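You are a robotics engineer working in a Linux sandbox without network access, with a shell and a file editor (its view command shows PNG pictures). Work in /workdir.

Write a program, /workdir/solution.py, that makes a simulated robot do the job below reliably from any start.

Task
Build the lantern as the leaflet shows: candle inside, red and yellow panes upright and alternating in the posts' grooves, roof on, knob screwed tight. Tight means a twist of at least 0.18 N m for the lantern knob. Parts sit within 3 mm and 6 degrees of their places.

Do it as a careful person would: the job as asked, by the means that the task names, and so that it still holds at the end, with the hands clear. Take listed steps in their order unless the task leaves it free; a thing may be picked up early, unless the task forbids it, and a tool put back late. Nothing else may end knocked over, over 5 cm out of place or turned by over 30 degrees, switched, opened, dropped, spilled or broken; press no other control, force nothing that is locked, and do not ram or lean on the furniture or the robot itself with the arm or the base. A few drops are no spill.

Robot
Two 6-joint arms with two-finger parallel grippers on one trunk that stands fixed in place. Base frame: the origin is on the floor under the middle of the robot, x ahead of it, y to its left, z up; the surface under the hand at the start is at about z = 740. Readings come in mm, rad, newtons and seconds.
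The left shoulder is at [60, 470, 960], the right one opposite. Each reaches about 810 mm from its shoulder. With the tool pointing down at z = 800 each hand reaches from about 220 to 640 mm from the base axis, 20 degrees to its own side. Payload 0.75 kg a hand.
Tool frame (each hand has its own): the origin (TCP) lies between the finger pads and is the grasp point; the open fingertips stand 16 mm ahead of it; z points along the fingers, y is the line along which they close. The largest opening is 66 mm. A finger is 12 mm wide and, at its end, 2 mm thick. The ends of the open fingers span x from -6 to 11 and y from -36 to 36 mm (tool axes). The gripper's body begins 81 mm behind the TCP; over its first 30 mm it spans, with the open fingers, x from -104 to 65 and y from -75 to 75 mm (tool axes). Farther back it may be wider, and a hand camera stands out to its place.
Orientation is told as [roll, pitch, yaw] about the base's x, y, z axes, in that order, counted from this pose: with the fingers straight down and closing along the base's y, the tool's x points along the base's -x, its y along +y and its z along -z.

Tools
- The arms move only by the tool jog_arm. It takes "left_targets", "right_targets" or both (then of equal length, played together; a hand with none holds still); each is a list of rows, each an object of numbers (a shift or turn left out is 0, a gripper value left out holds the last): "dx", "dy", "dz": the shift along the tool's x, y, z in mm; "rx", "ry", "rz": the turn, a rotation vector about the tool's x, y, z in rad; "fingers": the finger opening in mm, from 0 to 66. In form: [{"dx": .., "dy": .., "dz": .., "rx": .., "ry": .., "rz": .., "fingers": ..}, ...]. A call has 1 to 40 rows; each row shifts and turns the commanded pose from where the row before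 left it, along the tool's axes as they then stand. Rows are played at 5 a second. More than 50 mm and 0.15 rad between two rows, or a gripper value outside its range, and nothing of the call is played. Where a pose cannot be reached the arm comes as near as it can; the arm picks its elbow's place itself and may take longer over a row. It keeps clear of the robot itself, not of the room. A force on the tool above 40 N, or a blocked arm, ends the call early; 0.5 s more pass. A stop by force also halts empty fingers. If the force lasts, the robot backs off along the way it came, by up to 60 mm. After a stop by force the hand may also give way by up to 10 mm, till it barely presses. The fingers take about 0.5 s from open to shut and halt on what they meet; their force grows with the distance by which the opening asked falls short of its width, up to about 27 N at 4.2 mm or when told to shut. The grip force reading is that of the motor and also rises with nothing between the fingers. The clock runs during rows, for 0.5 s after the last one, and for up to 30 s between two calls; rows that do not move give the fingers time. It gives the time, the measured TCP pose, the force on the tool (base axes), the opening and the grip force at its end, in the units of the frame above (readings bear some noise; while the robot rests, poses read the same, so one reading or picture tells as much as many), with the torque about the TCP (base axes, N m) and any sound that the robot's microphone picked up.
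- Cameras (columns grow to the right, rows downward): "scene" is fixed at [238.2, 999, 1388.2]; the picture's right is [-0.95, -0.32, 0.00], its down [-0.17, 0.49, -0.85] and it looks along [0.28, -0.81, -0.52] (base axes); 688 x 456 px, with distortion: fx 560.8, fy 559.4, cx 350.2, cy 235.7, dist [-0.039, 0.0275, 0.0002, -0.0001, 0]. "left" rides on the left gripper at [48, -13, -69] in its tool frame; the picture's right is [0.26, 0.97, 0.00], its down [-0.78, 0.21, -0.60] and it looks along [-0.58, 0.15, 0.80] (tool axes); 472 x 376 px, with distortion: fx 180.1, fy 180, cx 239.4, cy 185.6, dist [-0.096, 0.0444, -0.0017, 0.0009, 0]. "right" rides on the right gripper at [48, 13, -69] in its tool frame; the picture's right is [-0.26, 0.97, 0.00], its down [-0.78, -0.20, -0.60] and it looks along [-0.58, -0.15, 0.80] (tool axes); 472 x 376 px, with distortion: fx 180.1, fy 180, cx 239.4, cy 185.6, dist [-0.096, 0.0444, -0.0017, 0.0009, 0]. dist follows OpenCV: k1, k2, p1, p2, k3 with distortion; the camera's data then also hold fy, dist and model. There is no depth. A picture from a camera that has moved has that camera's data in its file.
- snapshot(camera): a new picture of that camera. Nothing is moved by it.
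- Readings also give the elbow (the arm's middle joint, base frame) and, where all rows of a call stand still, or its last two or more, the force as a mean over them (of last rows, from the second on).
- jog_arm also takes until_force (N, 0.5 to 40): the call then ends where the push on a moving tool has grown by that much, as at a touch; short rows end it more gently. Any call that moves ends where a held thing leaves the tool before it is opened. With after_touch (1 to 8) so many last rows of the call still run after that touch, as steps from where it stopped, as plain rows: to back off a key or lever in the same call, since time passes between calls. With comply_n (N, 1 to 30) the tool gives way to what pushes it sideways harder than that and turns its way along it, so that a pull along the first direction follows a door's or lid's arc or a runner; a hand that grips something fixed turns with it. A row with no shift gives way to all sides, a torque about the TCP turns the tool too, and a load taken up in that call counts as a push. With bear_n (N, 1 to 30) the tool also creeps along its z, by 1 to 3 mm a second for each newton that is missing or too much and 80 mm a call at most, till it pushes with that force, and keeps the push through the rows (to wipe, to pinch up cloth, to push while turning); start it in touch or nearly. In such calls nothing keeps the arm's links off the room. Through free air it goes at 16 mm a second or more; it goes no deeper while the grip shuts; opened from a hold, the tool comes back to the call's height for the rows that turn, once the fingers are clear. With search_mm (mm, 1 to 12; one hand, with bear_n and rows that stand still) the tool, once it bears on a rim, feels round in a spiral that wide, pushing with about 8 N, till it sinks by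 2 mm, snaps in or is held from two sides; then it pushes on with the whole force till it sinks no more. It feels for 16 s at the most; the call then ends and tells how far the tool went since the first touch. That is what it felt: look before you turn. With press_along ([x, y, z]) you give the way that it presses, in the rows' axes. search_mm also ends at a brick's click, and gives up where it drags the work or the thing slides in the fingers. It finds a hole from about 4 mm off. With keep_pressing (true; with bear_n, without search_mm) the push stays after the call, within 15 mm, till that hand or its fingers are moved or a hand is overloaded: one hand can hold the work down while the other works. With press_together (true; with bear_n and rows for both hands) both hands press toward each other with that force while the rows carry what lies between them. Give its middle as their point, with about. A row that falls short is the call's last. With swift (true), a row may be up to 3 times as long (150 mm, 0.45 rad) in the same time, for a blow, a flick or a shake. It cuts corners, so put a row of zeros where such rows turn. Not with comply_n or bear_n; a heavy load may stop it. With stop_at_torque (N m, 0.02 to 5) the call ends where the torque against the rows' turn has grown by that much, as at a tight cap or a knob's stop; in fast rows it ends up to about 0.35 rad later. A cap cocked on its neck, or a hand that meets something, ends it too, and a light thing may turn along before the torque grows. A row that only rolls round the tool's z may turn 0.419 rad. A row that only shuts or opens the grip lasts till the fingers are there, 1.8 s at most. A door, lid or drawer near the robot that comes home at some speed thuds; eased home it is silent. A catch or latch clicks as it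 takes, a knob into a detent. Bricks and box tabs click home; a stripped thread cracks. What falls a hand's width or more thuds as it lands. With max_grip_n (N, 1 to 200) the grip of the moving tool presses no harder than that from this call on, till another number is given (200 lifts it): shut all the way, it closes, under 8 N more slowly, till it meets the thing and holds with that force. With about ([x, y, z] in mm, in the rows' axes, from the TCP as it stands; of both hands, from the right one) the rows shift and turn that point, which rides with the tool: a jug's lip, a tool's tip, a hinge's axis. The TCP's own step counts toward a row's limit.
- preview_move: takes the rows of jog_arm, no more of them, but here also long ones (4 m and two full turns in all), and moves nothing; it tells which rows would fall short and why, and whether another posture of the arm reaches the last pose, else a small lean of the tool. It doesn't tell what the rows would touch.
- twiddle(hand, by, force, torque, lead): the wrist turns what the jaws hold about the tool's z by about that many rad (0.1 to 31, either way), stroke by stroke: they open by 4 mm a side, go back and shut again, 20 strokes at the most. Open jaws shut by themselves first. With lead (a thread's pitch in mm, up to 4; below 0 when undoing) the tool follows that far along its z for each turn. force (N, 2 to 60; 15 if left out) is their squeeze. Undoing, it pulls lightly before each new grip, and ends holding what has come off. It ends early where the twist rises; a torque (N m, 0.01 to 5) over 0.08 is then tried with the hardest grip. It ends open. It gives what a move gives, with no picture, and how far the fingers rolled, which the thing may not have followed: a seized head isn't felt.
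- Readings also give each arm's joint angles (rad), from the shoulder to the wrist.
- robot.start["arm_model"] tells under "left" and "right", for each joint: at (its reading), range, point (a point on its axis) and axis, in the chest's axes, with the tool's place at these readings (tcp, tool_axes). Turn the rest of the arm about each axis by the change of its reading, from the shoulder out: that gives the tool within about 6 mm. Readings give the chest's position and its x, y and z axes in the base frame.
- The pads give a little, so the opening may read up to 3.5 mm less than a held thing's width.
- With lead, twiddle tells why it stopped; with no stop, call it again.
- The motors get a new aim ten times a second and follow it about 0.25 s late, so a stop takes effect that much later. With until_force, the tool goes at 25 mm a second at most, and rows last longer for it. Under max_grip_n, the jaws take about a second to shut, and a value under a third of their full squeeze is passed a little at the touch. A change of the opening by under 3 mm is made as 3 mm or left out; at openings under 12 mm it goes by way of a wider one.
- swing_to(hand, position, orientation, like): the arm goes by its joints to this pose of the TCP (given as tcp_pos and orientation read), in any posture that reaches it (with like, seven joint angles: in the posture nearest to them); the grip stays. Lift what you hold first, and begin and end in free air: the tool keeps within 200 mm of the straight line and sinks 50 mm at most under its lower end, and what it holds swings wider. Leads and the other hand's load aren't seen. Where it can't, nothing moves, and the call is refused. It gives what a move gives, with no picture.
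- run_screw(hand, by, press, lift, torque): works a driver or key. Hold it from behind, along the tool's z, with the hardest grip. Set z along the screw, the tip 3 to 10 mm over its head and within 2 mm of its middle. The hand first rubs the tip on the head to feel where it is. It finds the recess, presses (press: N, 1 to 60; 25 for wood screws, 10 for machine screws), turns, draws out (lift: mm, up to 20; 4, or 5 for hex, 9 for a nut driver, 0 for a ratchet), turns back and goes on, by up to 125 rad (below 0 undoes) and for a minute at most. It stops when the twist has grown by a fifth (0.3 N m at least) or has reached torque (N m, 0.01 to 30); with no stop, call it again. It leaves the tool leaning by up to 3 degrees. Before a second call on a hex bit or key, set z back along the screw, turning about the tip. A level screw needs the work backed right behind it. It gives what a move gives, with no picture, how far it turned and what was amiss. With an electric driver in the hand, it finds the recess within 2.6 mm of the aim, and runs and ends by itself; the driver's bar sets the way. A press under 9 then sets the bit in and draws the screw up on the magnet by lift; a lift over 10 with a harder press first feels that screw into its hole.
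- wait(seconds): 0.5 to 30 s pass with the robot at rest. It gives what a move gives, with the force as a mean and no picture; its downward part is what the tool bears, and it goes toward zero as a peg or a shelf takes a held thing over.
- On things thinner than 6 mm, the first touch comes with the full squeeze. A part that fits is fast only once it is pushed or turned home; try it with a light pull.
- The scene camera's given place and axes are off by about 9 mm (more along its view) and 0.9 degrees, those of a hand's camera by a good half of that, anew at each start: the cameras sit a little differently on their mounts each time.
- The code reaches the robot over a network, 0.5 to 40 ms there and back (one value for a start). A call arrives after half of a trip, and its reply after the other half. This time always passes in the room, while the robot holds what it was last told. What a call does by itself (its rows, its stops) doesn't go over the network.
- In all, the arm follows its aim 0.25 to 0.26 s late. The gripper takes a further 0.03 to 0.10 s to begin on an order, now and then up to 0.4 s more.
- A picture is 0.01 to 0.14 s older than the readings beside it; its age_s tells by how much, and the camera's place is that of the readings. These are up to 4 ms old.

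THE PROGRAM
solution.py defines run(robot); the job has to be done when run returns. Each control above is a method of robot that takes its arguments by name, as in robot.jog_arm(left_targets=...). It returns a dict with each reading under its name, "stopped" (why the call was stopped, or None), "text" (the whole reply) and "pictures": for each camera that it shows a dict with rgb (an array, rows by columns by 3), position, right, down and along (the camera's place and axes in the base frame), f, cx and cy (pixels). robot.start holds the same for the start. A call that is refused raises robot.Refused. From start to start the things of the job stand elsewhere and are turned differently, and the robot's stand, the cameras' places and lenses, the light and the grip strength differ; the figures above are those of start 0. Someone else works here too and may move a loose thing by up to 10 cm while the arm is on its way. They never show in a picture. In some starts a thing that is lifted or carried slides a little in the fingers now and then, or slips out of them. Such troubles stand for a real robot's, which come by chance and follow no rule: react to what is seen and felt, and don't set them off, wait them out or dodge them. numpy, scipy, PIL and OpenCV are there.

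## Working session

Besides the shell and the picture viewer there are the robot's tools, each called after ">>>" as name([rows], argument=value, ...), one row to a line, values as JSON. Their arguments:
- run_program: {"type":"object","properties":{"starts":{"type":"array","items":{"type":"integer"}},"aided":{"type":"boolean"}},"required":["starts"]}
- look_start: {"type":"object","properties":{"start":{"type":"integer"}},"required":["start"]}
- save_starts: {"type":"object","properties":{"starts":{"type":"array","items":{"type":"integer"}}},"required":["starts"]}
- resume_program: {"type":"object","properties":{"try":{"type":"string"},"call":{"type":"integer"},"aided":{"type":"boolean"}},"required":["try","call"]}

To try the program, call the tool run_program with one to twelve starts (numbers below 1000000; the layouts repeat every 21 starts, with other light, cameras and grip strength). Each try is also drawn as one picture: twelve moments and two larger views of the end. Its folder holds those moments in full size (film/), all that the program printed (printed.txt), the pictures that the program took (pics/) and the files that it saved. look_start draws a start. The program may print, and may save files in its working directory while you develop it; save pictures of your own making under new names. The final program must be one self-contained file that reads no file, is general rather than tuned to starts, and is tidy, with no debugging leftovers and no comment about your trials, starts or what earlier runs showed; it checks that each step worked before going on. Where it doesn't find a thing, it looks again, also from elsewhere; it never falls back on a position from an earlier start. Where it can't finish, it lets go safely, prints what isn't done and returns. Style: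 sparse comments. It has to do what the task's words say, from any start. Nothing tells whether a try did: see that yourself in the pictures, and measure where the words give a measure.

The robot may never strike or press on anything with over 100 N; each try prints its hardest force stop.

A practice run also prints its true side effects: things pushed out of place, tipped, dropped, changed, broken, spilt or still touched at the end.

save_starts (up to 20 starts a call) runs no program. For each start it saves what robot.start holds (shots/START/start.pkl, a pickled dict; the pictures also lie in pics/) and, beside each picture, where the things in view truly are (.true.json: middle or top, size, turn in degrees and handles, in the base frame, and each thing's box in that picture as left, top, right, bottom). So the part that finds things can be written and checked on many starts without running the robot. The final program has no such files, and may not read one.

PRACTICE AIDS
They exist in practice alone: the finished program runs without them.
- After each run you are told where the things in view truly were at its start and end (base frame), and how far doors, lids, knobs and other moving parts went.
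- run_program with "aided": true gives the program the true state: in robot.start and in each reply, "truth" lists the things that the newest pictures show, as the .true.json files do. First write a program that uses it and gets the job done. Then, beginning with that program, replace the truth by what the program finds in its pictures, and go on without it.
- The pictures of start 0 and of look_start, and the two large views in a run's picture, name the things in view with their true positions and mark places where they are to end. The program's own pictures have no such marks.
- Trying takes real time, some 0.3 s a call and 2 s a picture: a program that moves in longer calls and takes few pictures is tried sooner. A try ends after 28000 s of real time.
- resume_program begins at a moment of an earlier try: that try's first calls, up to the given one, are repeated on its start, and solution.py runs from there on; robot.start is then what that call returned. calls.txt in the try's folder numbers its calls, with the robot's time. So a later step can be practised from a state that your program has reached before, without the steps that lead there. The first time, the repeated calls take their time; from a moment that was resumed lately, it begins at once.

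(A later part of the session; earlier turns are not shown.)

```bash
cd /workdir && wc -l src/*.py dev/*.py && cat src/a_geom.py src/b_shapes.py
```

```text
   198 src/a_geom.py
    52 src/b_shapes.py
   324 src/c_vision.py
   235 src/d_arm.py
   162 src/e_space.py
   146 src/f_cell.py
   249 src/f_find.py
   156 src/g_plans.py
   113 src/h_skills.py
   168 src/i_job.py
     8 dev/build.py
    13 dev/cc.py
    25 dev/data.py
    78 dev/dbg.py
    28 dev/dc.py
    16 dev/dc2.py
    11 dev/dc3.py
    24 dev/dr.py
    20 dev/err1.py
    39 dev/err2.py
     8 dev/err3.py
    18 dev/fing.py
    29 dev/fing2.py
    20 dev/fing3.py
    16 dev/fr1.py
     7 dev/fr2.py
    23 dev/fr3.py
    20 dev/g1.py
    34 dev/g2.py
    10 dev/g3.py
    17 dev/g4.py
    18 dev/g5.py
    15 dev/geo0.py
    31 dev/geo1.py
    40 dev/geo2.py
    18 dev/jr.py
    65 dev/kin.py
  1821 dev/lantern.py
    30 dev/lay.py
    39 dev/mock.py
    12 dev/mont.py
    15 dev/plot.py
    28 dev/sv.py
    21 dev/t1.py
   134 dev/vis.py
  4554 total
"""Builds the festival lantern: candle, posts, panes, roof, knob. Lengths in mm, angles in rad."""
from contextlib import contextmanager
from functools import lru_cache
from heapq import heappop, heappush
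from itertools import islice

import cv2
import numpy as np
from scipy.spatial import ConvexHull
from scipy.spatial.distance import cdist
from scipy.spatial.transform import Rotation

TABLE_Z = 740.0
SIXTH = np.pi / 3
UP = np.array([0.0, 0.0, 1.0])
DOWN = np.diag([-1.0, 1.0, -1.0])


class Trouble(Exception):
    """A step did not work."""


# ---------------------------------------------------------------- geometry

def rx(a):
    c, s = np.cos(a), np.sin(a)
    return np.array([[1, 0, 0], [0, c, -s], [0, s, c]])


def ry(a):
    c, s = np.cos(a), np.sin(a)
    return np.array([[c, 0, s], [0, 1, 0], [-s, 0, c]])


def rz(a):
    c, s = np.cos(a), np.sin(a)
    return np.array([[c, -s, 0], [s, c, 0], [0, 0, 1]])


def mat(v):
    return cv2.Rodrigues(np.array(v, float))[0]


def rv(R):
    return Rotation.from_matrix(R).as_rotvec()


def tf(p=(0, 0, 0), R=None):
    T = np.eye(4)
    T[:3, 3] = p
    if R is not None:
        T[:3, :3] = R
    return T


def turn(R):
    return tf(R=R)


def lift(z):
    return tf((0, 0, z))


def inv(T):
    return tf(-T[:3, :3].T @ T[:3, 3], T[:3, :3].T)


def apply(T, X):
    return np.asarray(X) @ T[:3, :3].T + T[:3, 3]


def flat(x, y, yaw, z=TABLE_Z):
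    return tf((x, y, z), rz(yaw))


def yaw_of(T):
    return np.arctan2(T[1, 0], T[0, 0])


def twist(A, B):
    """Shift and turn, in room axes, that take pose A to pose B."""
    S = B[:3, :3] @ A[:3, :3].T
    return np.r_[B[:3, 3] - A[:3, 3], rv(S)]


def between(A, B, t):
    d = twist(A, B) * t
    return tf(A[:3, 3] + d[:3], mat(d[3:]) @ A[:3, :3])


def norm(v):
    return np.linalg.norm(v, axis=-1)


def unit(v):
    v = np.asarray(v, float)
    return v / np.maximum(norm(v), 1e-12)[..., None]


def leaning(p, heading, tilt, roll=0.0):
    """A tool pose. Without roll the fingers close level; a tilt above 0 puts the camera low."""
    return tf(p, rz(heading) @ rx(roll) @ ry(-tilt) @ DOWN)


def lean_of(T):
    heading, roll = np.arctan2(-T[0, 1], T[1, 1]), np.arcsin(np.clip(T[2, 1], -1, 1))
    z = T[:3, 2] @ rz(heading) @ rx(roll)
    return heading, np.arctan2(z[0], -z[2]), roll


def first(pair):
    return pair[0]


def circle(n):
    return np.arange(n) * 2 * np.pi / n


def turns(n):
    return np.array([turn(rz(a)) for a in circle(n)])


def wrap(a, period=2 * np.pi):
    return (a + period / 2) % period - period / 2


def grid(*axes):
    return np.stack(np.meshgrid(*axes, indexing='ij'), -1).reshape(-1, len(axes))


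def ring(r, n):
    return r * np.c_[np.cos(circle(n)), np.sin(circle(n))]


def rect(length, width, x=0.0, y=0.0):
    return np.array([[1, -1], [1, 1], [-1, 1], [-1, -1]]) * [length / 2, width / 2] + [x, y]


class Solid:
    """A convex prism or frustum. Its edges are looked for in pictures unless it is mute."""

    def __init__(self, poly, z0, z1, colour, top=None, at=None, smooth=False, mute=False):
        n = len(poly)
        lo = np.c_[poly, np.broadcast_to(z0, n)].astype(float)
        hi = np.c_[poly if top is None else top, np.broadcast_to(z1, n)].astype(float)
        if at is not None:
            lo, hi = apply(at, lo), apply(at, hi)
        i = np.arange(n)
        j = np.roll(i, -1)
        sides = unit(np.cross(hi[j] - lo, hi - lo[j]))
        up, down = (unit(np.cross(v[n // 3] - v[0], v[2 * n // 3] - v[0])) for v in (hi, lo))
        self.normals = np.vstack([sides, up, -down])
        self.offsets = np.r_[(sides * lo).sum(1), up @ hi[0], -down @ lo[0]]
        light = np.full(n + 2, .85) if smooth else .75 + .25 * np.clip(self.normals[:, 2], 0, 1)
        self.colour, self.colours = colour, np.outer(light, colour)
        self.corners = np.vstack([lo, hi])
        k = 0 if mute else 3 * n
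        self.a = np.vstack([hi, lo, lo[j]])[:k]
        self.b = np.vstack([hi[j], lo[j], hi[j]])[:k]
        self.n1 = self.normals[np.r_[i, i, i]][:k]
        self.n2 = self.normals[np.r_[[n] * n, [n + 1] * n, j]][:k]
        self.smooth = np.r_[[False] * 2 * n, [smooth] * n][:k]


class Shape:
    def __init__(self, *solids):
        self.solids = solids
        for key in ('a', 'b', 'n1', 'n2', 'smooth', 'corners'):
            setattr(self, key, np.concatenate([getattr(s, key) for s in solids]))
        self.middle = (self.corners.min(0) + self.corners.max(0)) / 2
        self.radius = norm(self.corners - self.middle).max()
        along = [np.linspace(a, b, int(norm(b - a) / 9) + 2) for a, b in zip(self.a, self.b)]
        points = np.vstack([self.corners, *along])
        self.points = points[np.unique(np.round(points / 5), axis=0, return_index=True)[1]]


def cast(scene, eye, rays):
    """Where the rays eye + t * ray first hit one of the (shape, pose) pairs, and the colour there."""
    t = np.full(len(rays), 1e9)
    colour = np.ones((len(rays), 3))
    ways = unit(rays)
    for shape, T in scene:
        to_middle = apply(T, shape.middle) - eye
        near = np.flatnonzero(to_middle @ to_middle - (ways @ to_middle) ** 2 < shape.radius ** 2)
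        if not len(near):
            continue
        origin = (eye - T[:3, 3]) @ T[:3, :3]
        local = (rays[near] @ T[:3, :3]).T
        for solid in shape.solids:
            slope = solid.normals @ local
            slope[np.abs(slope) < 1e-12] = 1e-12
            u = (solid.offsets - solid.normals @ origin)[:, None] / slope
            entries = np.where(slope < 0, u, -1e9)
            enter, leave = entries.max(0), np.where(slope > 0, u, 1e9).min(0)
            hit = (enter < leave) & (leave > 0) & (enter < t[near])
            t[near[hit]] = enter[hit]
            colour[near[hit]] = solid.colours[entries[:, hit].argmax(0)]
    return t, colour
# ---------------------------------------------------------------- the parts

# Colours are relative to the white of the table; ANY stands for one that cannot be foreseen.
WOOD, GOLD, RED, PINE = (.5, .26, .22), (.82, .6, .15), (.8, .16, .1), (.9, .73, .5)
YELLOW, WAX, STEEL = (1.05, .85, .42), (1.1, 1.04, .93), (.7, .68, .65)
BLACK, GREY, ANY = (.05, .03, .03), (.2, .19, .18), (np.nan,) * 3

DECK, ROD_TOP, POST_RING = 29.0, 200.0, 72.0
TENON, POST_TOP = 14.0, 112.0
PANE_WIDTH, PANE_HEIGHT = 62.0, 108.0
CANDLE_HEIGHT, ROOF_HEIGHT = 70.0, 56.0


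def lathe(colour, *profile, sides=16):
    return [Solid(ring(r0, sides), z0, z1, colour, top=ring(r1, sides), smooth=True)
            for (r0, z0), (r1, z1) in zip(profile, profile[1:])]


BASE = Shape(
    Solid(ring(100, 6), 0, 5.9, GOLD), Solid(ring(92.9, 6), 5.9, DECK, WOOD),
    *lathe(STEEL, (3, DECK), (3, ROD_TOP), sides=12),
    *[Solid(rect(11.7, 7.6, POST_RING), DECK - 1, DECK + .02, BLACK, at=turn(rz(a))) for a in circle(6)])
ROOF = Shape(
    Solid(ring(104.7, 6), 9.2, 38, RED, top=ring(17, 6)), *lathe(GOLD, (17, 33), (17, ROOF_HEIGHT), sides=24),
    *[Solid(rect(14, 5, 105), 3, 16, GOLD, at=turn(rz(a)), mute=True) for a in circle(6)])
POST_RACK = Shape(Solid(rect(100.2, 170), 0, 22.3, PINE))
PANE_RACK = Shape(Solid(rect(270.2, 110), 0, 20.3, PINE))
POST = Shape(*[Solid(section, 0, POST_TOP, WOOD) for section in (
    [(9, -5.2), (9, 5.2), (0, 10.4), (0, -10.4)], [(0, 10.4), (-2.8, 8.8), (0, 4)], [(0, -4), (-2.8, -8.8), (0, -10.4)],
    [(-3.7, -2.5), (-3.7, 2.5), (-6.2, 6.8), (-9, 5.2), (-9, -5.2), (-6.2, -6.8)],
    [(0, -4.6), (0, 4.6), (-3.8, 2.5), (-3.8, -2.5)])],
    Solid(rect(11, 7), 2 - TENON, 0, WOOD), Solid(rect(7.5, 3.5), -TENON, 2 - TENON, WOOD, top=rect(11, 7)))
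PANES = {colour: Shape(Solid(rect(PANE_WIDTH, 3), 0, PANE_HEIGHT, colour)) for colour in (RED, YELLOW, ANY)}
CANDLE = Shape(
    *lathe(GOLD, (16.8, 0), (16.8, 15.2)), *lathe(WAX, (16.2, 15.2), (16.2, CANDLE_HEIGHT)),
    *lathe(GREY, (3.7, CANDLE_HEIGHT - 1), (3.7, CANDLE_HEIGHT + .02), sides=12))
KNOB = Shape(*lathe(GOLD, (13.8, 0), (13.8, 18.2), (6.4, 25.5), (7.8, 32), (.6, 40.4)))
STAND = Shape(Solid(rect(400, 1400, -6), 0, 843, ANY),
              *[Solid(rect(260, 220, 45, y), 843, 895, ANY) for y in (470, -470)])


def finger_section(side, x0, x1, y0, y1):
    return rect(x1 - x0, y1 - y0, (x0 + x1) / 2, side * (y0 + y1) / 2)


FINGERTIPS = {side: Shape(
    Solid(finger_section(side, -12, 14.4, 3, 14.8), -14, 16, GREY, top=finger_section(side, -1.4, 8.5, .1, 1.6)),
    Solid(finger_section(side, -14, 16, 2, 17), -20, -13, ANY, mute=True)) for side in (1, -1)}
FINGERS = {side: Shape(
    Solid(finger_section(side, -26, 26, 5, 31), -48, 16, ANY, top=finger_section(side, -1.4, 8.5, 0, 1.6)),
    Solid(finger_section(side, -26, 31, 4, 29), -62, -44, ANY, top=finger_section(side, -26, 27, 4, 31)),
    Solid(finger_section(side, -26, 38, -2, 24), -85, -60, ANY)) for side in (1, -1)}
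```

```bash
cd /workdir && cat src/c_vision.py
```

```text
# ---------------------------------------------------------------- pictures

TONE = np.array([[.3, .9, .5], [.4, -.9, .5], [.3, 0, -1]], np.float32)


class View:
    """One picture. T is the camera's pose, free marks the pixels that the fingers do not hide."""

    def __init__(self, picture):
        self.rgb = np.asarray(picture['rgb'])[..., :3]
        self.height, self.width = self.rgb.shape[:2]
        self.f = np.array([picture['f'], picture.get('fy', picture['f'])], float)
        self.centre = np.array([picture['cx'], picture['cy']], float)
        self.dist = np.asarray(picture.get('dist', np.zeros(5)), float)
        u, _, v = np.linalg.svd(np.c_[picture['right'], picture['down'], picture['along']])
        self.told = tf(picture['position'], u @ v)
        self.T = self.told
        pixels = self.rgb.reshape(-1, 3)[::7].astype(float)
        bright = pixels.max(1)
        pale = pixels[(pixels.min(1) > .75 * bright) & (bright >= np.percentile(bright, 70))]
        white = np.median(pale, 0) if len(pale) > 50 else np.full(3, 200.0)
        self.img = (self.rgb / np.maximum(white, 120)).astype(np.float32)
        self.tone = self.img @ TONE
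        self.free = np.ones((self.height, self.width), bool)
        self.blurs, self.outlines, self.camera, self.reading = {}, {}, None, None

    def blurred(self, blur):
        if blur not in self.blurs:
            self.blurs[blur] = cv2.GaussianBlur(self.tone, (0, 0), blur)
        return self.blurs[blur]

    def project(self, X):
        P = apply(inv(self.T), X)
        z = np.maximum(P[..., 2], 1.0)
        x, y = P[..., 0] / z, P[..., 1] / z
        r = np.minimum(x * x + y * y, 4)
        k1, k2, p1, p2, k3 = self.dist
        g = 1 + r * (k1 + r * (k2 + r * k3))
        uv = np.stack([x * g + 2 * p1 * x * y + p2 * (r + 2 * x * x),
                       y * g + p1 * (r + 2 * y * y) + 2 * p2 * x * y], -1)
        return np.where(P[..., 2:] > 10, uv * self.f + self.centre, -1e4)

    def rays(self, uv):
        K = np.array([[self.f[0], 0, self.centre[0]], [0, self.f[1], self.centre[1]], [0, 0, 1]])
        xy = cv2.undistortPointsIter(np.asarray(uv, float).reshape(-1, 1, 2), K, self.dist, None, None, (3, 30, 1e-4))
        return np.c_[xy[:, 0], np.ones(len(xy))] @ self.T[:3, :3].T

    def sees(self, uv):
        u, v = uv[..., 0], uv[..., 1]
        inside = (u > 3) & (u < self.width - 4) & (v > 3) & (v < self.height - 4)
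        return inside & self.free[np.clip(v + .5, 0, self.height - 1).astype(int),
                                  np.clip(u + .5, 0, self.width - 1).astype(int)]

    def hide(self, scene, margin=7):
        us, vs = np.arange(1, self.width, 3), np.arange(1, self.height, 3)
        hit = cast(scene, self.T[:3, 3], self.rays(grid(us, vs)))[0] < 1e8
        mask = cv2.resize(hit.reshape(len(us), -1).T.astype(np.uint8), (self.width, self.height))
        self.free = self.free & (cv2.dilate(mask, np.ones((margin, margin))) == 0)

    def hide_balls(self, B):
        mask = np.zeros(self.free.shape, np.uint8)
        depth = apply(inv(self.T), B[:, :3])[:, 2]
        for uv, z, r in zip(self.project(B[:, :3]), depth, B[:, 3]):
            if z > r and np.abs(uv).max() < 1500:
                cv2.circle(mask, tuple(np.round(uv).astype(int).tolist()), int(1.15 * r / z * self.f[0] + 3), 1, -1)
        self.free = self.free & (mask == 0)

    def slopes(self, X):
        """Pixels per mm of shift along each room axis: points x 2 x 3."""
        return np.stack([self.project(X + d) - self.project(X - d) for d in np.eye(3) * .01], -1) * 50


def sample(image, uv):
    maps = uv.reshape(len(uv), -1, 2).astype(np.float32)
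    parts = [cv2.remap(image, m[..., 0], m[..., 1], cv2.INTER_LINEAR, borderMode=cv2.BORDER_REPLICATE)
             for m in np.array_split(maps, len(maps) // 30000 + 1)]
    return np.concatenate(parts).reshape(uv.shape[:-1] + image.shape[2:])


class Outline:
    """The visible edge points of a shape, with the step in colour that is due across each."""

    def __init__(self, view, shape, T, others=(), gap=2.5):
        eye = view.T[:3, 3]
        origin = (eye - T[:3, 3]) @ T[:3, :3]
        front1, front2 = (((origin - shape.a) * n).sum(1) > 0 for n in (shape.n1, shape.n2))
        edge = np.flatnonzero(np.where(shape.smooth, front1 ^ front2, front1 | front2))
        a, b = unit(shape.a[edge] - origin), unit(shape.b[edge] - origin)
        pixels = norm(a - b) * view.f[0]
        count = np.clip(np.round(pixels / gap), pixels > .8, 80).astype(int)
        t = (np.arange(count.sum()) - np.repeat(np.cumsum(count) - count, count) + .5) / np.repeat(count, count)
        edge = np.repeat(edge, count)
        near, far = norm(shape.a[edge] - origin), norm(shape.b[edge] - origin)
        t = t * near / (t * near + (1 - t) * far)
        X = shape.a[edge] + t[:, None] * (shape.b[edge] - shape.a[edge])
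        keep = view.sees(view.project(apply(T, X)))
        edge, X, t = edge[keep], X[keep], t[keep]
        W = apply(T, X)
        uv, ray = view.project(W), W - eye
        along = unit(shape.b[edge] - shape.a[edge]) @ T[:3, :3].T
        side = unit(np.cross(ray, along)) * norm(ray)[:, None] / view.f[0]
        outward = (shape.n1[edge] + shape.n2[edge]) @ T[:3, :3].T * .03
        hit, colour = cast([(shape, T), *others], eye,
                           np.vstack([ray + outward] + [ray + k * side for k in (.7, -.7, 2, -2)]))
        colour = colour.reshape(5, len(ray), 3)
        step = (colour[1] - colour[2]) @ TONE
        normal = unit(view.project(W + .1 * along) - uv)[:, ::-1] * [-1, 1]
        normal *= np.sign(((view.project(W + side) - uv) * normal).sum(1))[:, None]
        clean = np.nan_to_num(norm(colour[3] - colour[1]) + norm(colour[4] - colour[2]), nan=9) < .25
        keep = ((1 - hit[:len(ray)]) * norm(ray) < .3) & (np.nan_to_num(norm(step)) > .11)
        self.edge, self.t, self.X, self.uv, self.normal, self.step, self.clean = (
            v[keep] for v in (edge, t, X, uv, normal, step, clean))
        self.found, self.weight = self.uv, np.zeros(len(self.uv))

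    def __len__(self):
        return len(self.uv)

    def agreement(self, view, uv, blur, pick=slice(None)):
        """How well the steps show at uv (trials x points x 2), from 0 to 1 for each trial."""
        image = view.blurred(blur)
        normal, step = self.normal[pick] * blur, self.step[pick]
        seen = sample(image, uv + normal) - sample(image, uv - normal)
        along = (seen * unit(step)).sum(-1)
        return (np.clip(along / (.35 * norm(step)), 0, 1) * np.clip(along / (norm(seen) + 1e-6), 0, 1)
                * view.sees(uv)).mean(-1)

    def match(self, view, reach, around=None):
        """Finds each point's step within reach pixels along its normal."""
        around = self.uv if around is None else around
        s = np.arange(-reach - 1.5, reach + 1.51, .5)
        tangent = self.normal[:, ::-1] * [1, -1]
        uv = (around[:, None, None] + s[None, :, None, None] * self.normal[:, None, None]
              + np.array([-1., 0, 1])[None, None, :, None] * tangent[:, None, None])
        profile = sample(view.tone, uv).mean(2)
        seen, s = profile[:, 3:] - profile[:, :-3], (s[3:] + s[:-3]) / 2
        along = np.einsum('nsc,nc->ns', seen, unit(self.step))
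        strength = np.minimum(along, .5 * norm(self.step)[:, None]) * np.clip(along / (norm(seen) + 1e-6), 0, 1)
        peak = (along[:, 1:-1] >= along[:, :-2]) & (along[:, 1:-1] > along[:, 2:])
        score = np.where(peak, strength[:, 1:-1] * (1 - .5 * (s[1:-1] / (reach + .5)) ** 2), 0)
        i, j = np.arange(len(self)), score.argmax(1) + 1
        a, b, c = along[i, j - 1], along[i, j], along[i, j + 1]
        offset = s[j] + .25 * np.clip((a - c) / np.minimum(a - 2 * b + c, -1e-6), -1, 1)
        self.found = around + offset[:, None] * self.normal
        self.weight = np.clip((score[i, j - 1] - .025) / .06, 0, 1) * np.where(self.clean, 1, .3) * view.sees(self.found)

    def misses(self, view, T):
        return ((view.project(apply(T, self.X)) - self.found) * self.normal).sum(1)

    def fit(self, view, T):
        good = (self.weight > 0) & (np.abs(self.misses(view, T)) < 1)
        return np.average(good, weights=np.minimum(norm(self.step), .5) * np.where(self.clean, 1, .4))


# ---------------------------------------------------------------- what is known

class Belief:
    """One Gaussian over the arms' errors and the poses of all things, in named blocks."""

    def __init__(self):
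        self.x, self.P, self.blocks = np.zeros(0), np.zeros((0, 0)), {}

    def reset(self, name, sigma):
        if name not in self.blocks:
            self.blocks[name] = np.arange(len(sigma)) + len(self.x)
            self.x, self.P = np.pad(self.x, (0, len(sigma))), np.pad(self.P, (0, len(sigma)))
        i = self.blocks[name]
        self.x[i] = self.P[i, :] = self.P[:, i] = 0
        self.loosen(name, sigma)

    def loosen(self, name, sigma, basis=None):
        i = self.blocks[name]
        root = np.diag(sigma) if basis is None else basis * sigma
        self.P[np.ix_(i, i)] += root @ root.T

    def __getitem__(self, name):
        return self.x[self.blocks[name]]

    def slopes(self, pose, names):
        """The twist of pose() per unit of each state."""
        J, start = np.zeros((6, len(self.x))), pose()
        for i in np.concatenate([self.blocks[n] for n in names]):
            if self.P[i, i] > 0:
                self.x[i] += 1e-5
                moved = pose()
                self.x[i] -= 1e-5
                S = moved[:3, :3] @ start[:3, :3].T
                J[:, i] = np.r_[moved[:3, 3] - start[:3, 3], S[2, 1], S[0, 2], S[1, 0]] * 1e5
        return J


class Body:
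    """A thing whose pose is that of its holder (None for the room), a seat on it and a small unknown rest."""

    def __init__(self, belief, name, shape):
        self.belief, self.name, self.shape = belief, name, shape
        self.holder = self.seat = self.grasp = None
        self.fit, self.points, self.missing = 0.0, 0, False

    def put(self, holder, seat, sigma=np.zeros(6)):
        self.holder, self.seat = holder, seat
        self.belief.reset(self.name, sigma)

    def loosen(self, sigma, frame):
        """Adds doubt along and about the axes of a frame in the room."""
        F = inv(self.pose()) @ frame
        R = F[:3, :3]
        self.belief.loosen(self.name, sigma, np.block([[R, np.cross(F[:3, 3], R.T).T], [np.zeros((3, 3)), R]]))

    def middle(self):
        return apply(self.pose(), self.shape.middle)

    def root(self):
        """The body that bears this one and is itself in a hand or on the table."""
        return self.holder.root() if isinstance(self.holder, Body) else self

    def local(self):
        d = self.belief[self.name]
        return self.seat @ tf(d[:3], mat(d[3:]))

    def pose(self):
        return self.local() if self.holder is None else self.holder.pose() @ self.local()

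    def names(self):
        return [self.name] + ([] if self.holder is None else self.holder.names())

    def seen(self, fit=.6, points=12):
        return self.fit >= fit and self.points >= points


def relative_slopes(belief, camera, body, camera_slopes):
    """Twist of the body against the camera, about the body's origin, per unit of each state."""
    J = belief.slopes(body.pose, body.names()) - camera_slopes
    J[:3] -= np.cross(camera_slopes[3:].T, body.pose()[:3, 3] - camera.pose()[:3, 3]).T
    return J


def twist_slopes(view, T, X, pivot=None):
    """Pixels per unit of twist of the pose T about its origin or a pivot: points x 2 x 6."""
    W = apply(T, X)
    A = view.slopes(W)
    return np.concatenate([A, np.cross((W - (T[:3, 3] if pivot is None else pivot))[:, None], A)], 2)


def search(parts, spread, effort=1.0):
    """The (score, twist) that lays some (view, outline, slopes) best on their pictures; spread is its covariance."""
    total = sum(len(outline) for _, outline, _ in parts)
    pick = slice(None, None, total // 120 + 1)
    values, vectors = np.linalg.eigh(spread)
    root = vectors * np.sqrt(np.maximum(values, 0))
    Bs = [A[pick] @ root for _, _, A in parts]
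    B = np.concatenate(Bs)
    sharpness = np.einsum('nck,ncl->kl', B, B) / len(B)
    rng = np.random.default_rng(0)
    mean, cov = np.zeros(6), np.eye(6) * 1.4
    for count, blur in ((2500, 2.2), (700, 1.7), (400, 1.3), (300, 1.0)):
        trials = np.vstack([mean, rng.multivariate_normal(mean, cov, int(count * effort))])
        score = sum(outline.agreement(view, outline.uv[pick] + np.moveaxis(B @ trials.T, 2, 0), blur, pick) * len(outline)
                    for (view, outline, _), B in zip(parts, Bs)) / total
        order = np.argsort(.004 * (trials ** 2).sum(1) - score)
        mean = trials[order[0]]
        near = trials[order[:int(25 * effort ** .5)]] - mean
        cov = np.linalg.inv(np.linalg.inv(near.T @ near / len(near) + np.eye(6) * 1e-3) + sharpness / (1.5 * blur) ** 2)
    return score[order[0]], root @ mean


def absorb(belief, view, camera, bodies, backdrop):
    """Updates the belief with the edges of the bodies in one picture, leaving out those that do not fit."""
    x0, bodies = belief.x.copy(), list(bodies)
    for body in bodies:
        body.fit, body.points = 0.0, 0
    while bodies:
        belief.x = x0.copy()
        H, outlines = fit_edges(belief, view, camera, bodies, backdrop)
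        for body in bodies:
            outline = outlines.get(body)
            body.points = len(outline) if outline else 0
            body.fit = outline.fit(view, body.pose()) if outline else 0.0
        bad = [b for b in outlines if b.fit < .45]
        if not bad:
            P = np.linalg.solve(np.eye(len(H)) + belief.P @ H, belief.P)
            belief.P = (P + P.T) / 2
            view.outlines = outlines
            return
        worst = min(b.fit for b in bad)
        bodies = [b for b in outlines if b.fit >= min(.45, worst + .15)]
    belief.x = x0
    view.T = camera.pose()


def fit_edges(belief, view, camera, bodies, backdrop):
    x0, n = belief.x.copy(), len(belief.x)
    H, outlines = np.zeros((n, n)), {}
    for stage in range(3):
        view.T = camera.pose()
        scene = {b: (b.shape, b.pose()) for b in [*backdrop, *bodies]}
        camera_slopes = belief.slopes(camera.pose, camera.names())
        outlines, slopes = {}, {}
        for body in bodies:
            outline = Outline(view, *scene[body], [v for b, v in scene.items() if b is not body])
            if len(outline) < 8:
                continue
            J = relative_slopes(belief, camera, body, camera_slopes)
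            around, reach = None, (3, 2.5, 1.5)[stage]
            if stage == 0:
                A, spread = twist_slopes(view, body.pose(), outline.X), J @ belief.P @ J.T
                if np.einsum('nck,kl,ncl->', A, spread, A) / len(A) > 1.5 ** 2:
                    around = outline.uv + A @ search([(view, outline, A)], spread)[1]
            outline.match(view, reach, around)
            outlines[body], slopes[body] = outline, J
        for step in range(3):
            H, g = np.zeros((n, n)), np.zeros(n)
            for body, outline in outlines.items():
                T = body.pose()
                A = np.einsum('nc,nck->nk', outline.normal, twist_slopes(view, T, outline.X))
                miss = outline.misses(view, T)
                # The points of one edge share much of their error.
                w = outline.weight / (.3 ** 2 + .2 ** 2 * np.bincount(outline.edge)[outline.edge])
                if stage or step:
                    w = w / (1 + (miss / (1.5, .8, .5)[stage]) ** 2)
                H += slopes[body].T @ (A.T @ (w[:, None] * A)) @ slopes[body]
                g += slopes[body].T @ (A.T @ (w * miss))
            belief.x = x0 + np.linalg.solve(np.eye(n) + belief.P @ H, belief.P @ (H @ (belief.x - x0) - g))
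            view.T = camera.pose()
    return H, outlines
```

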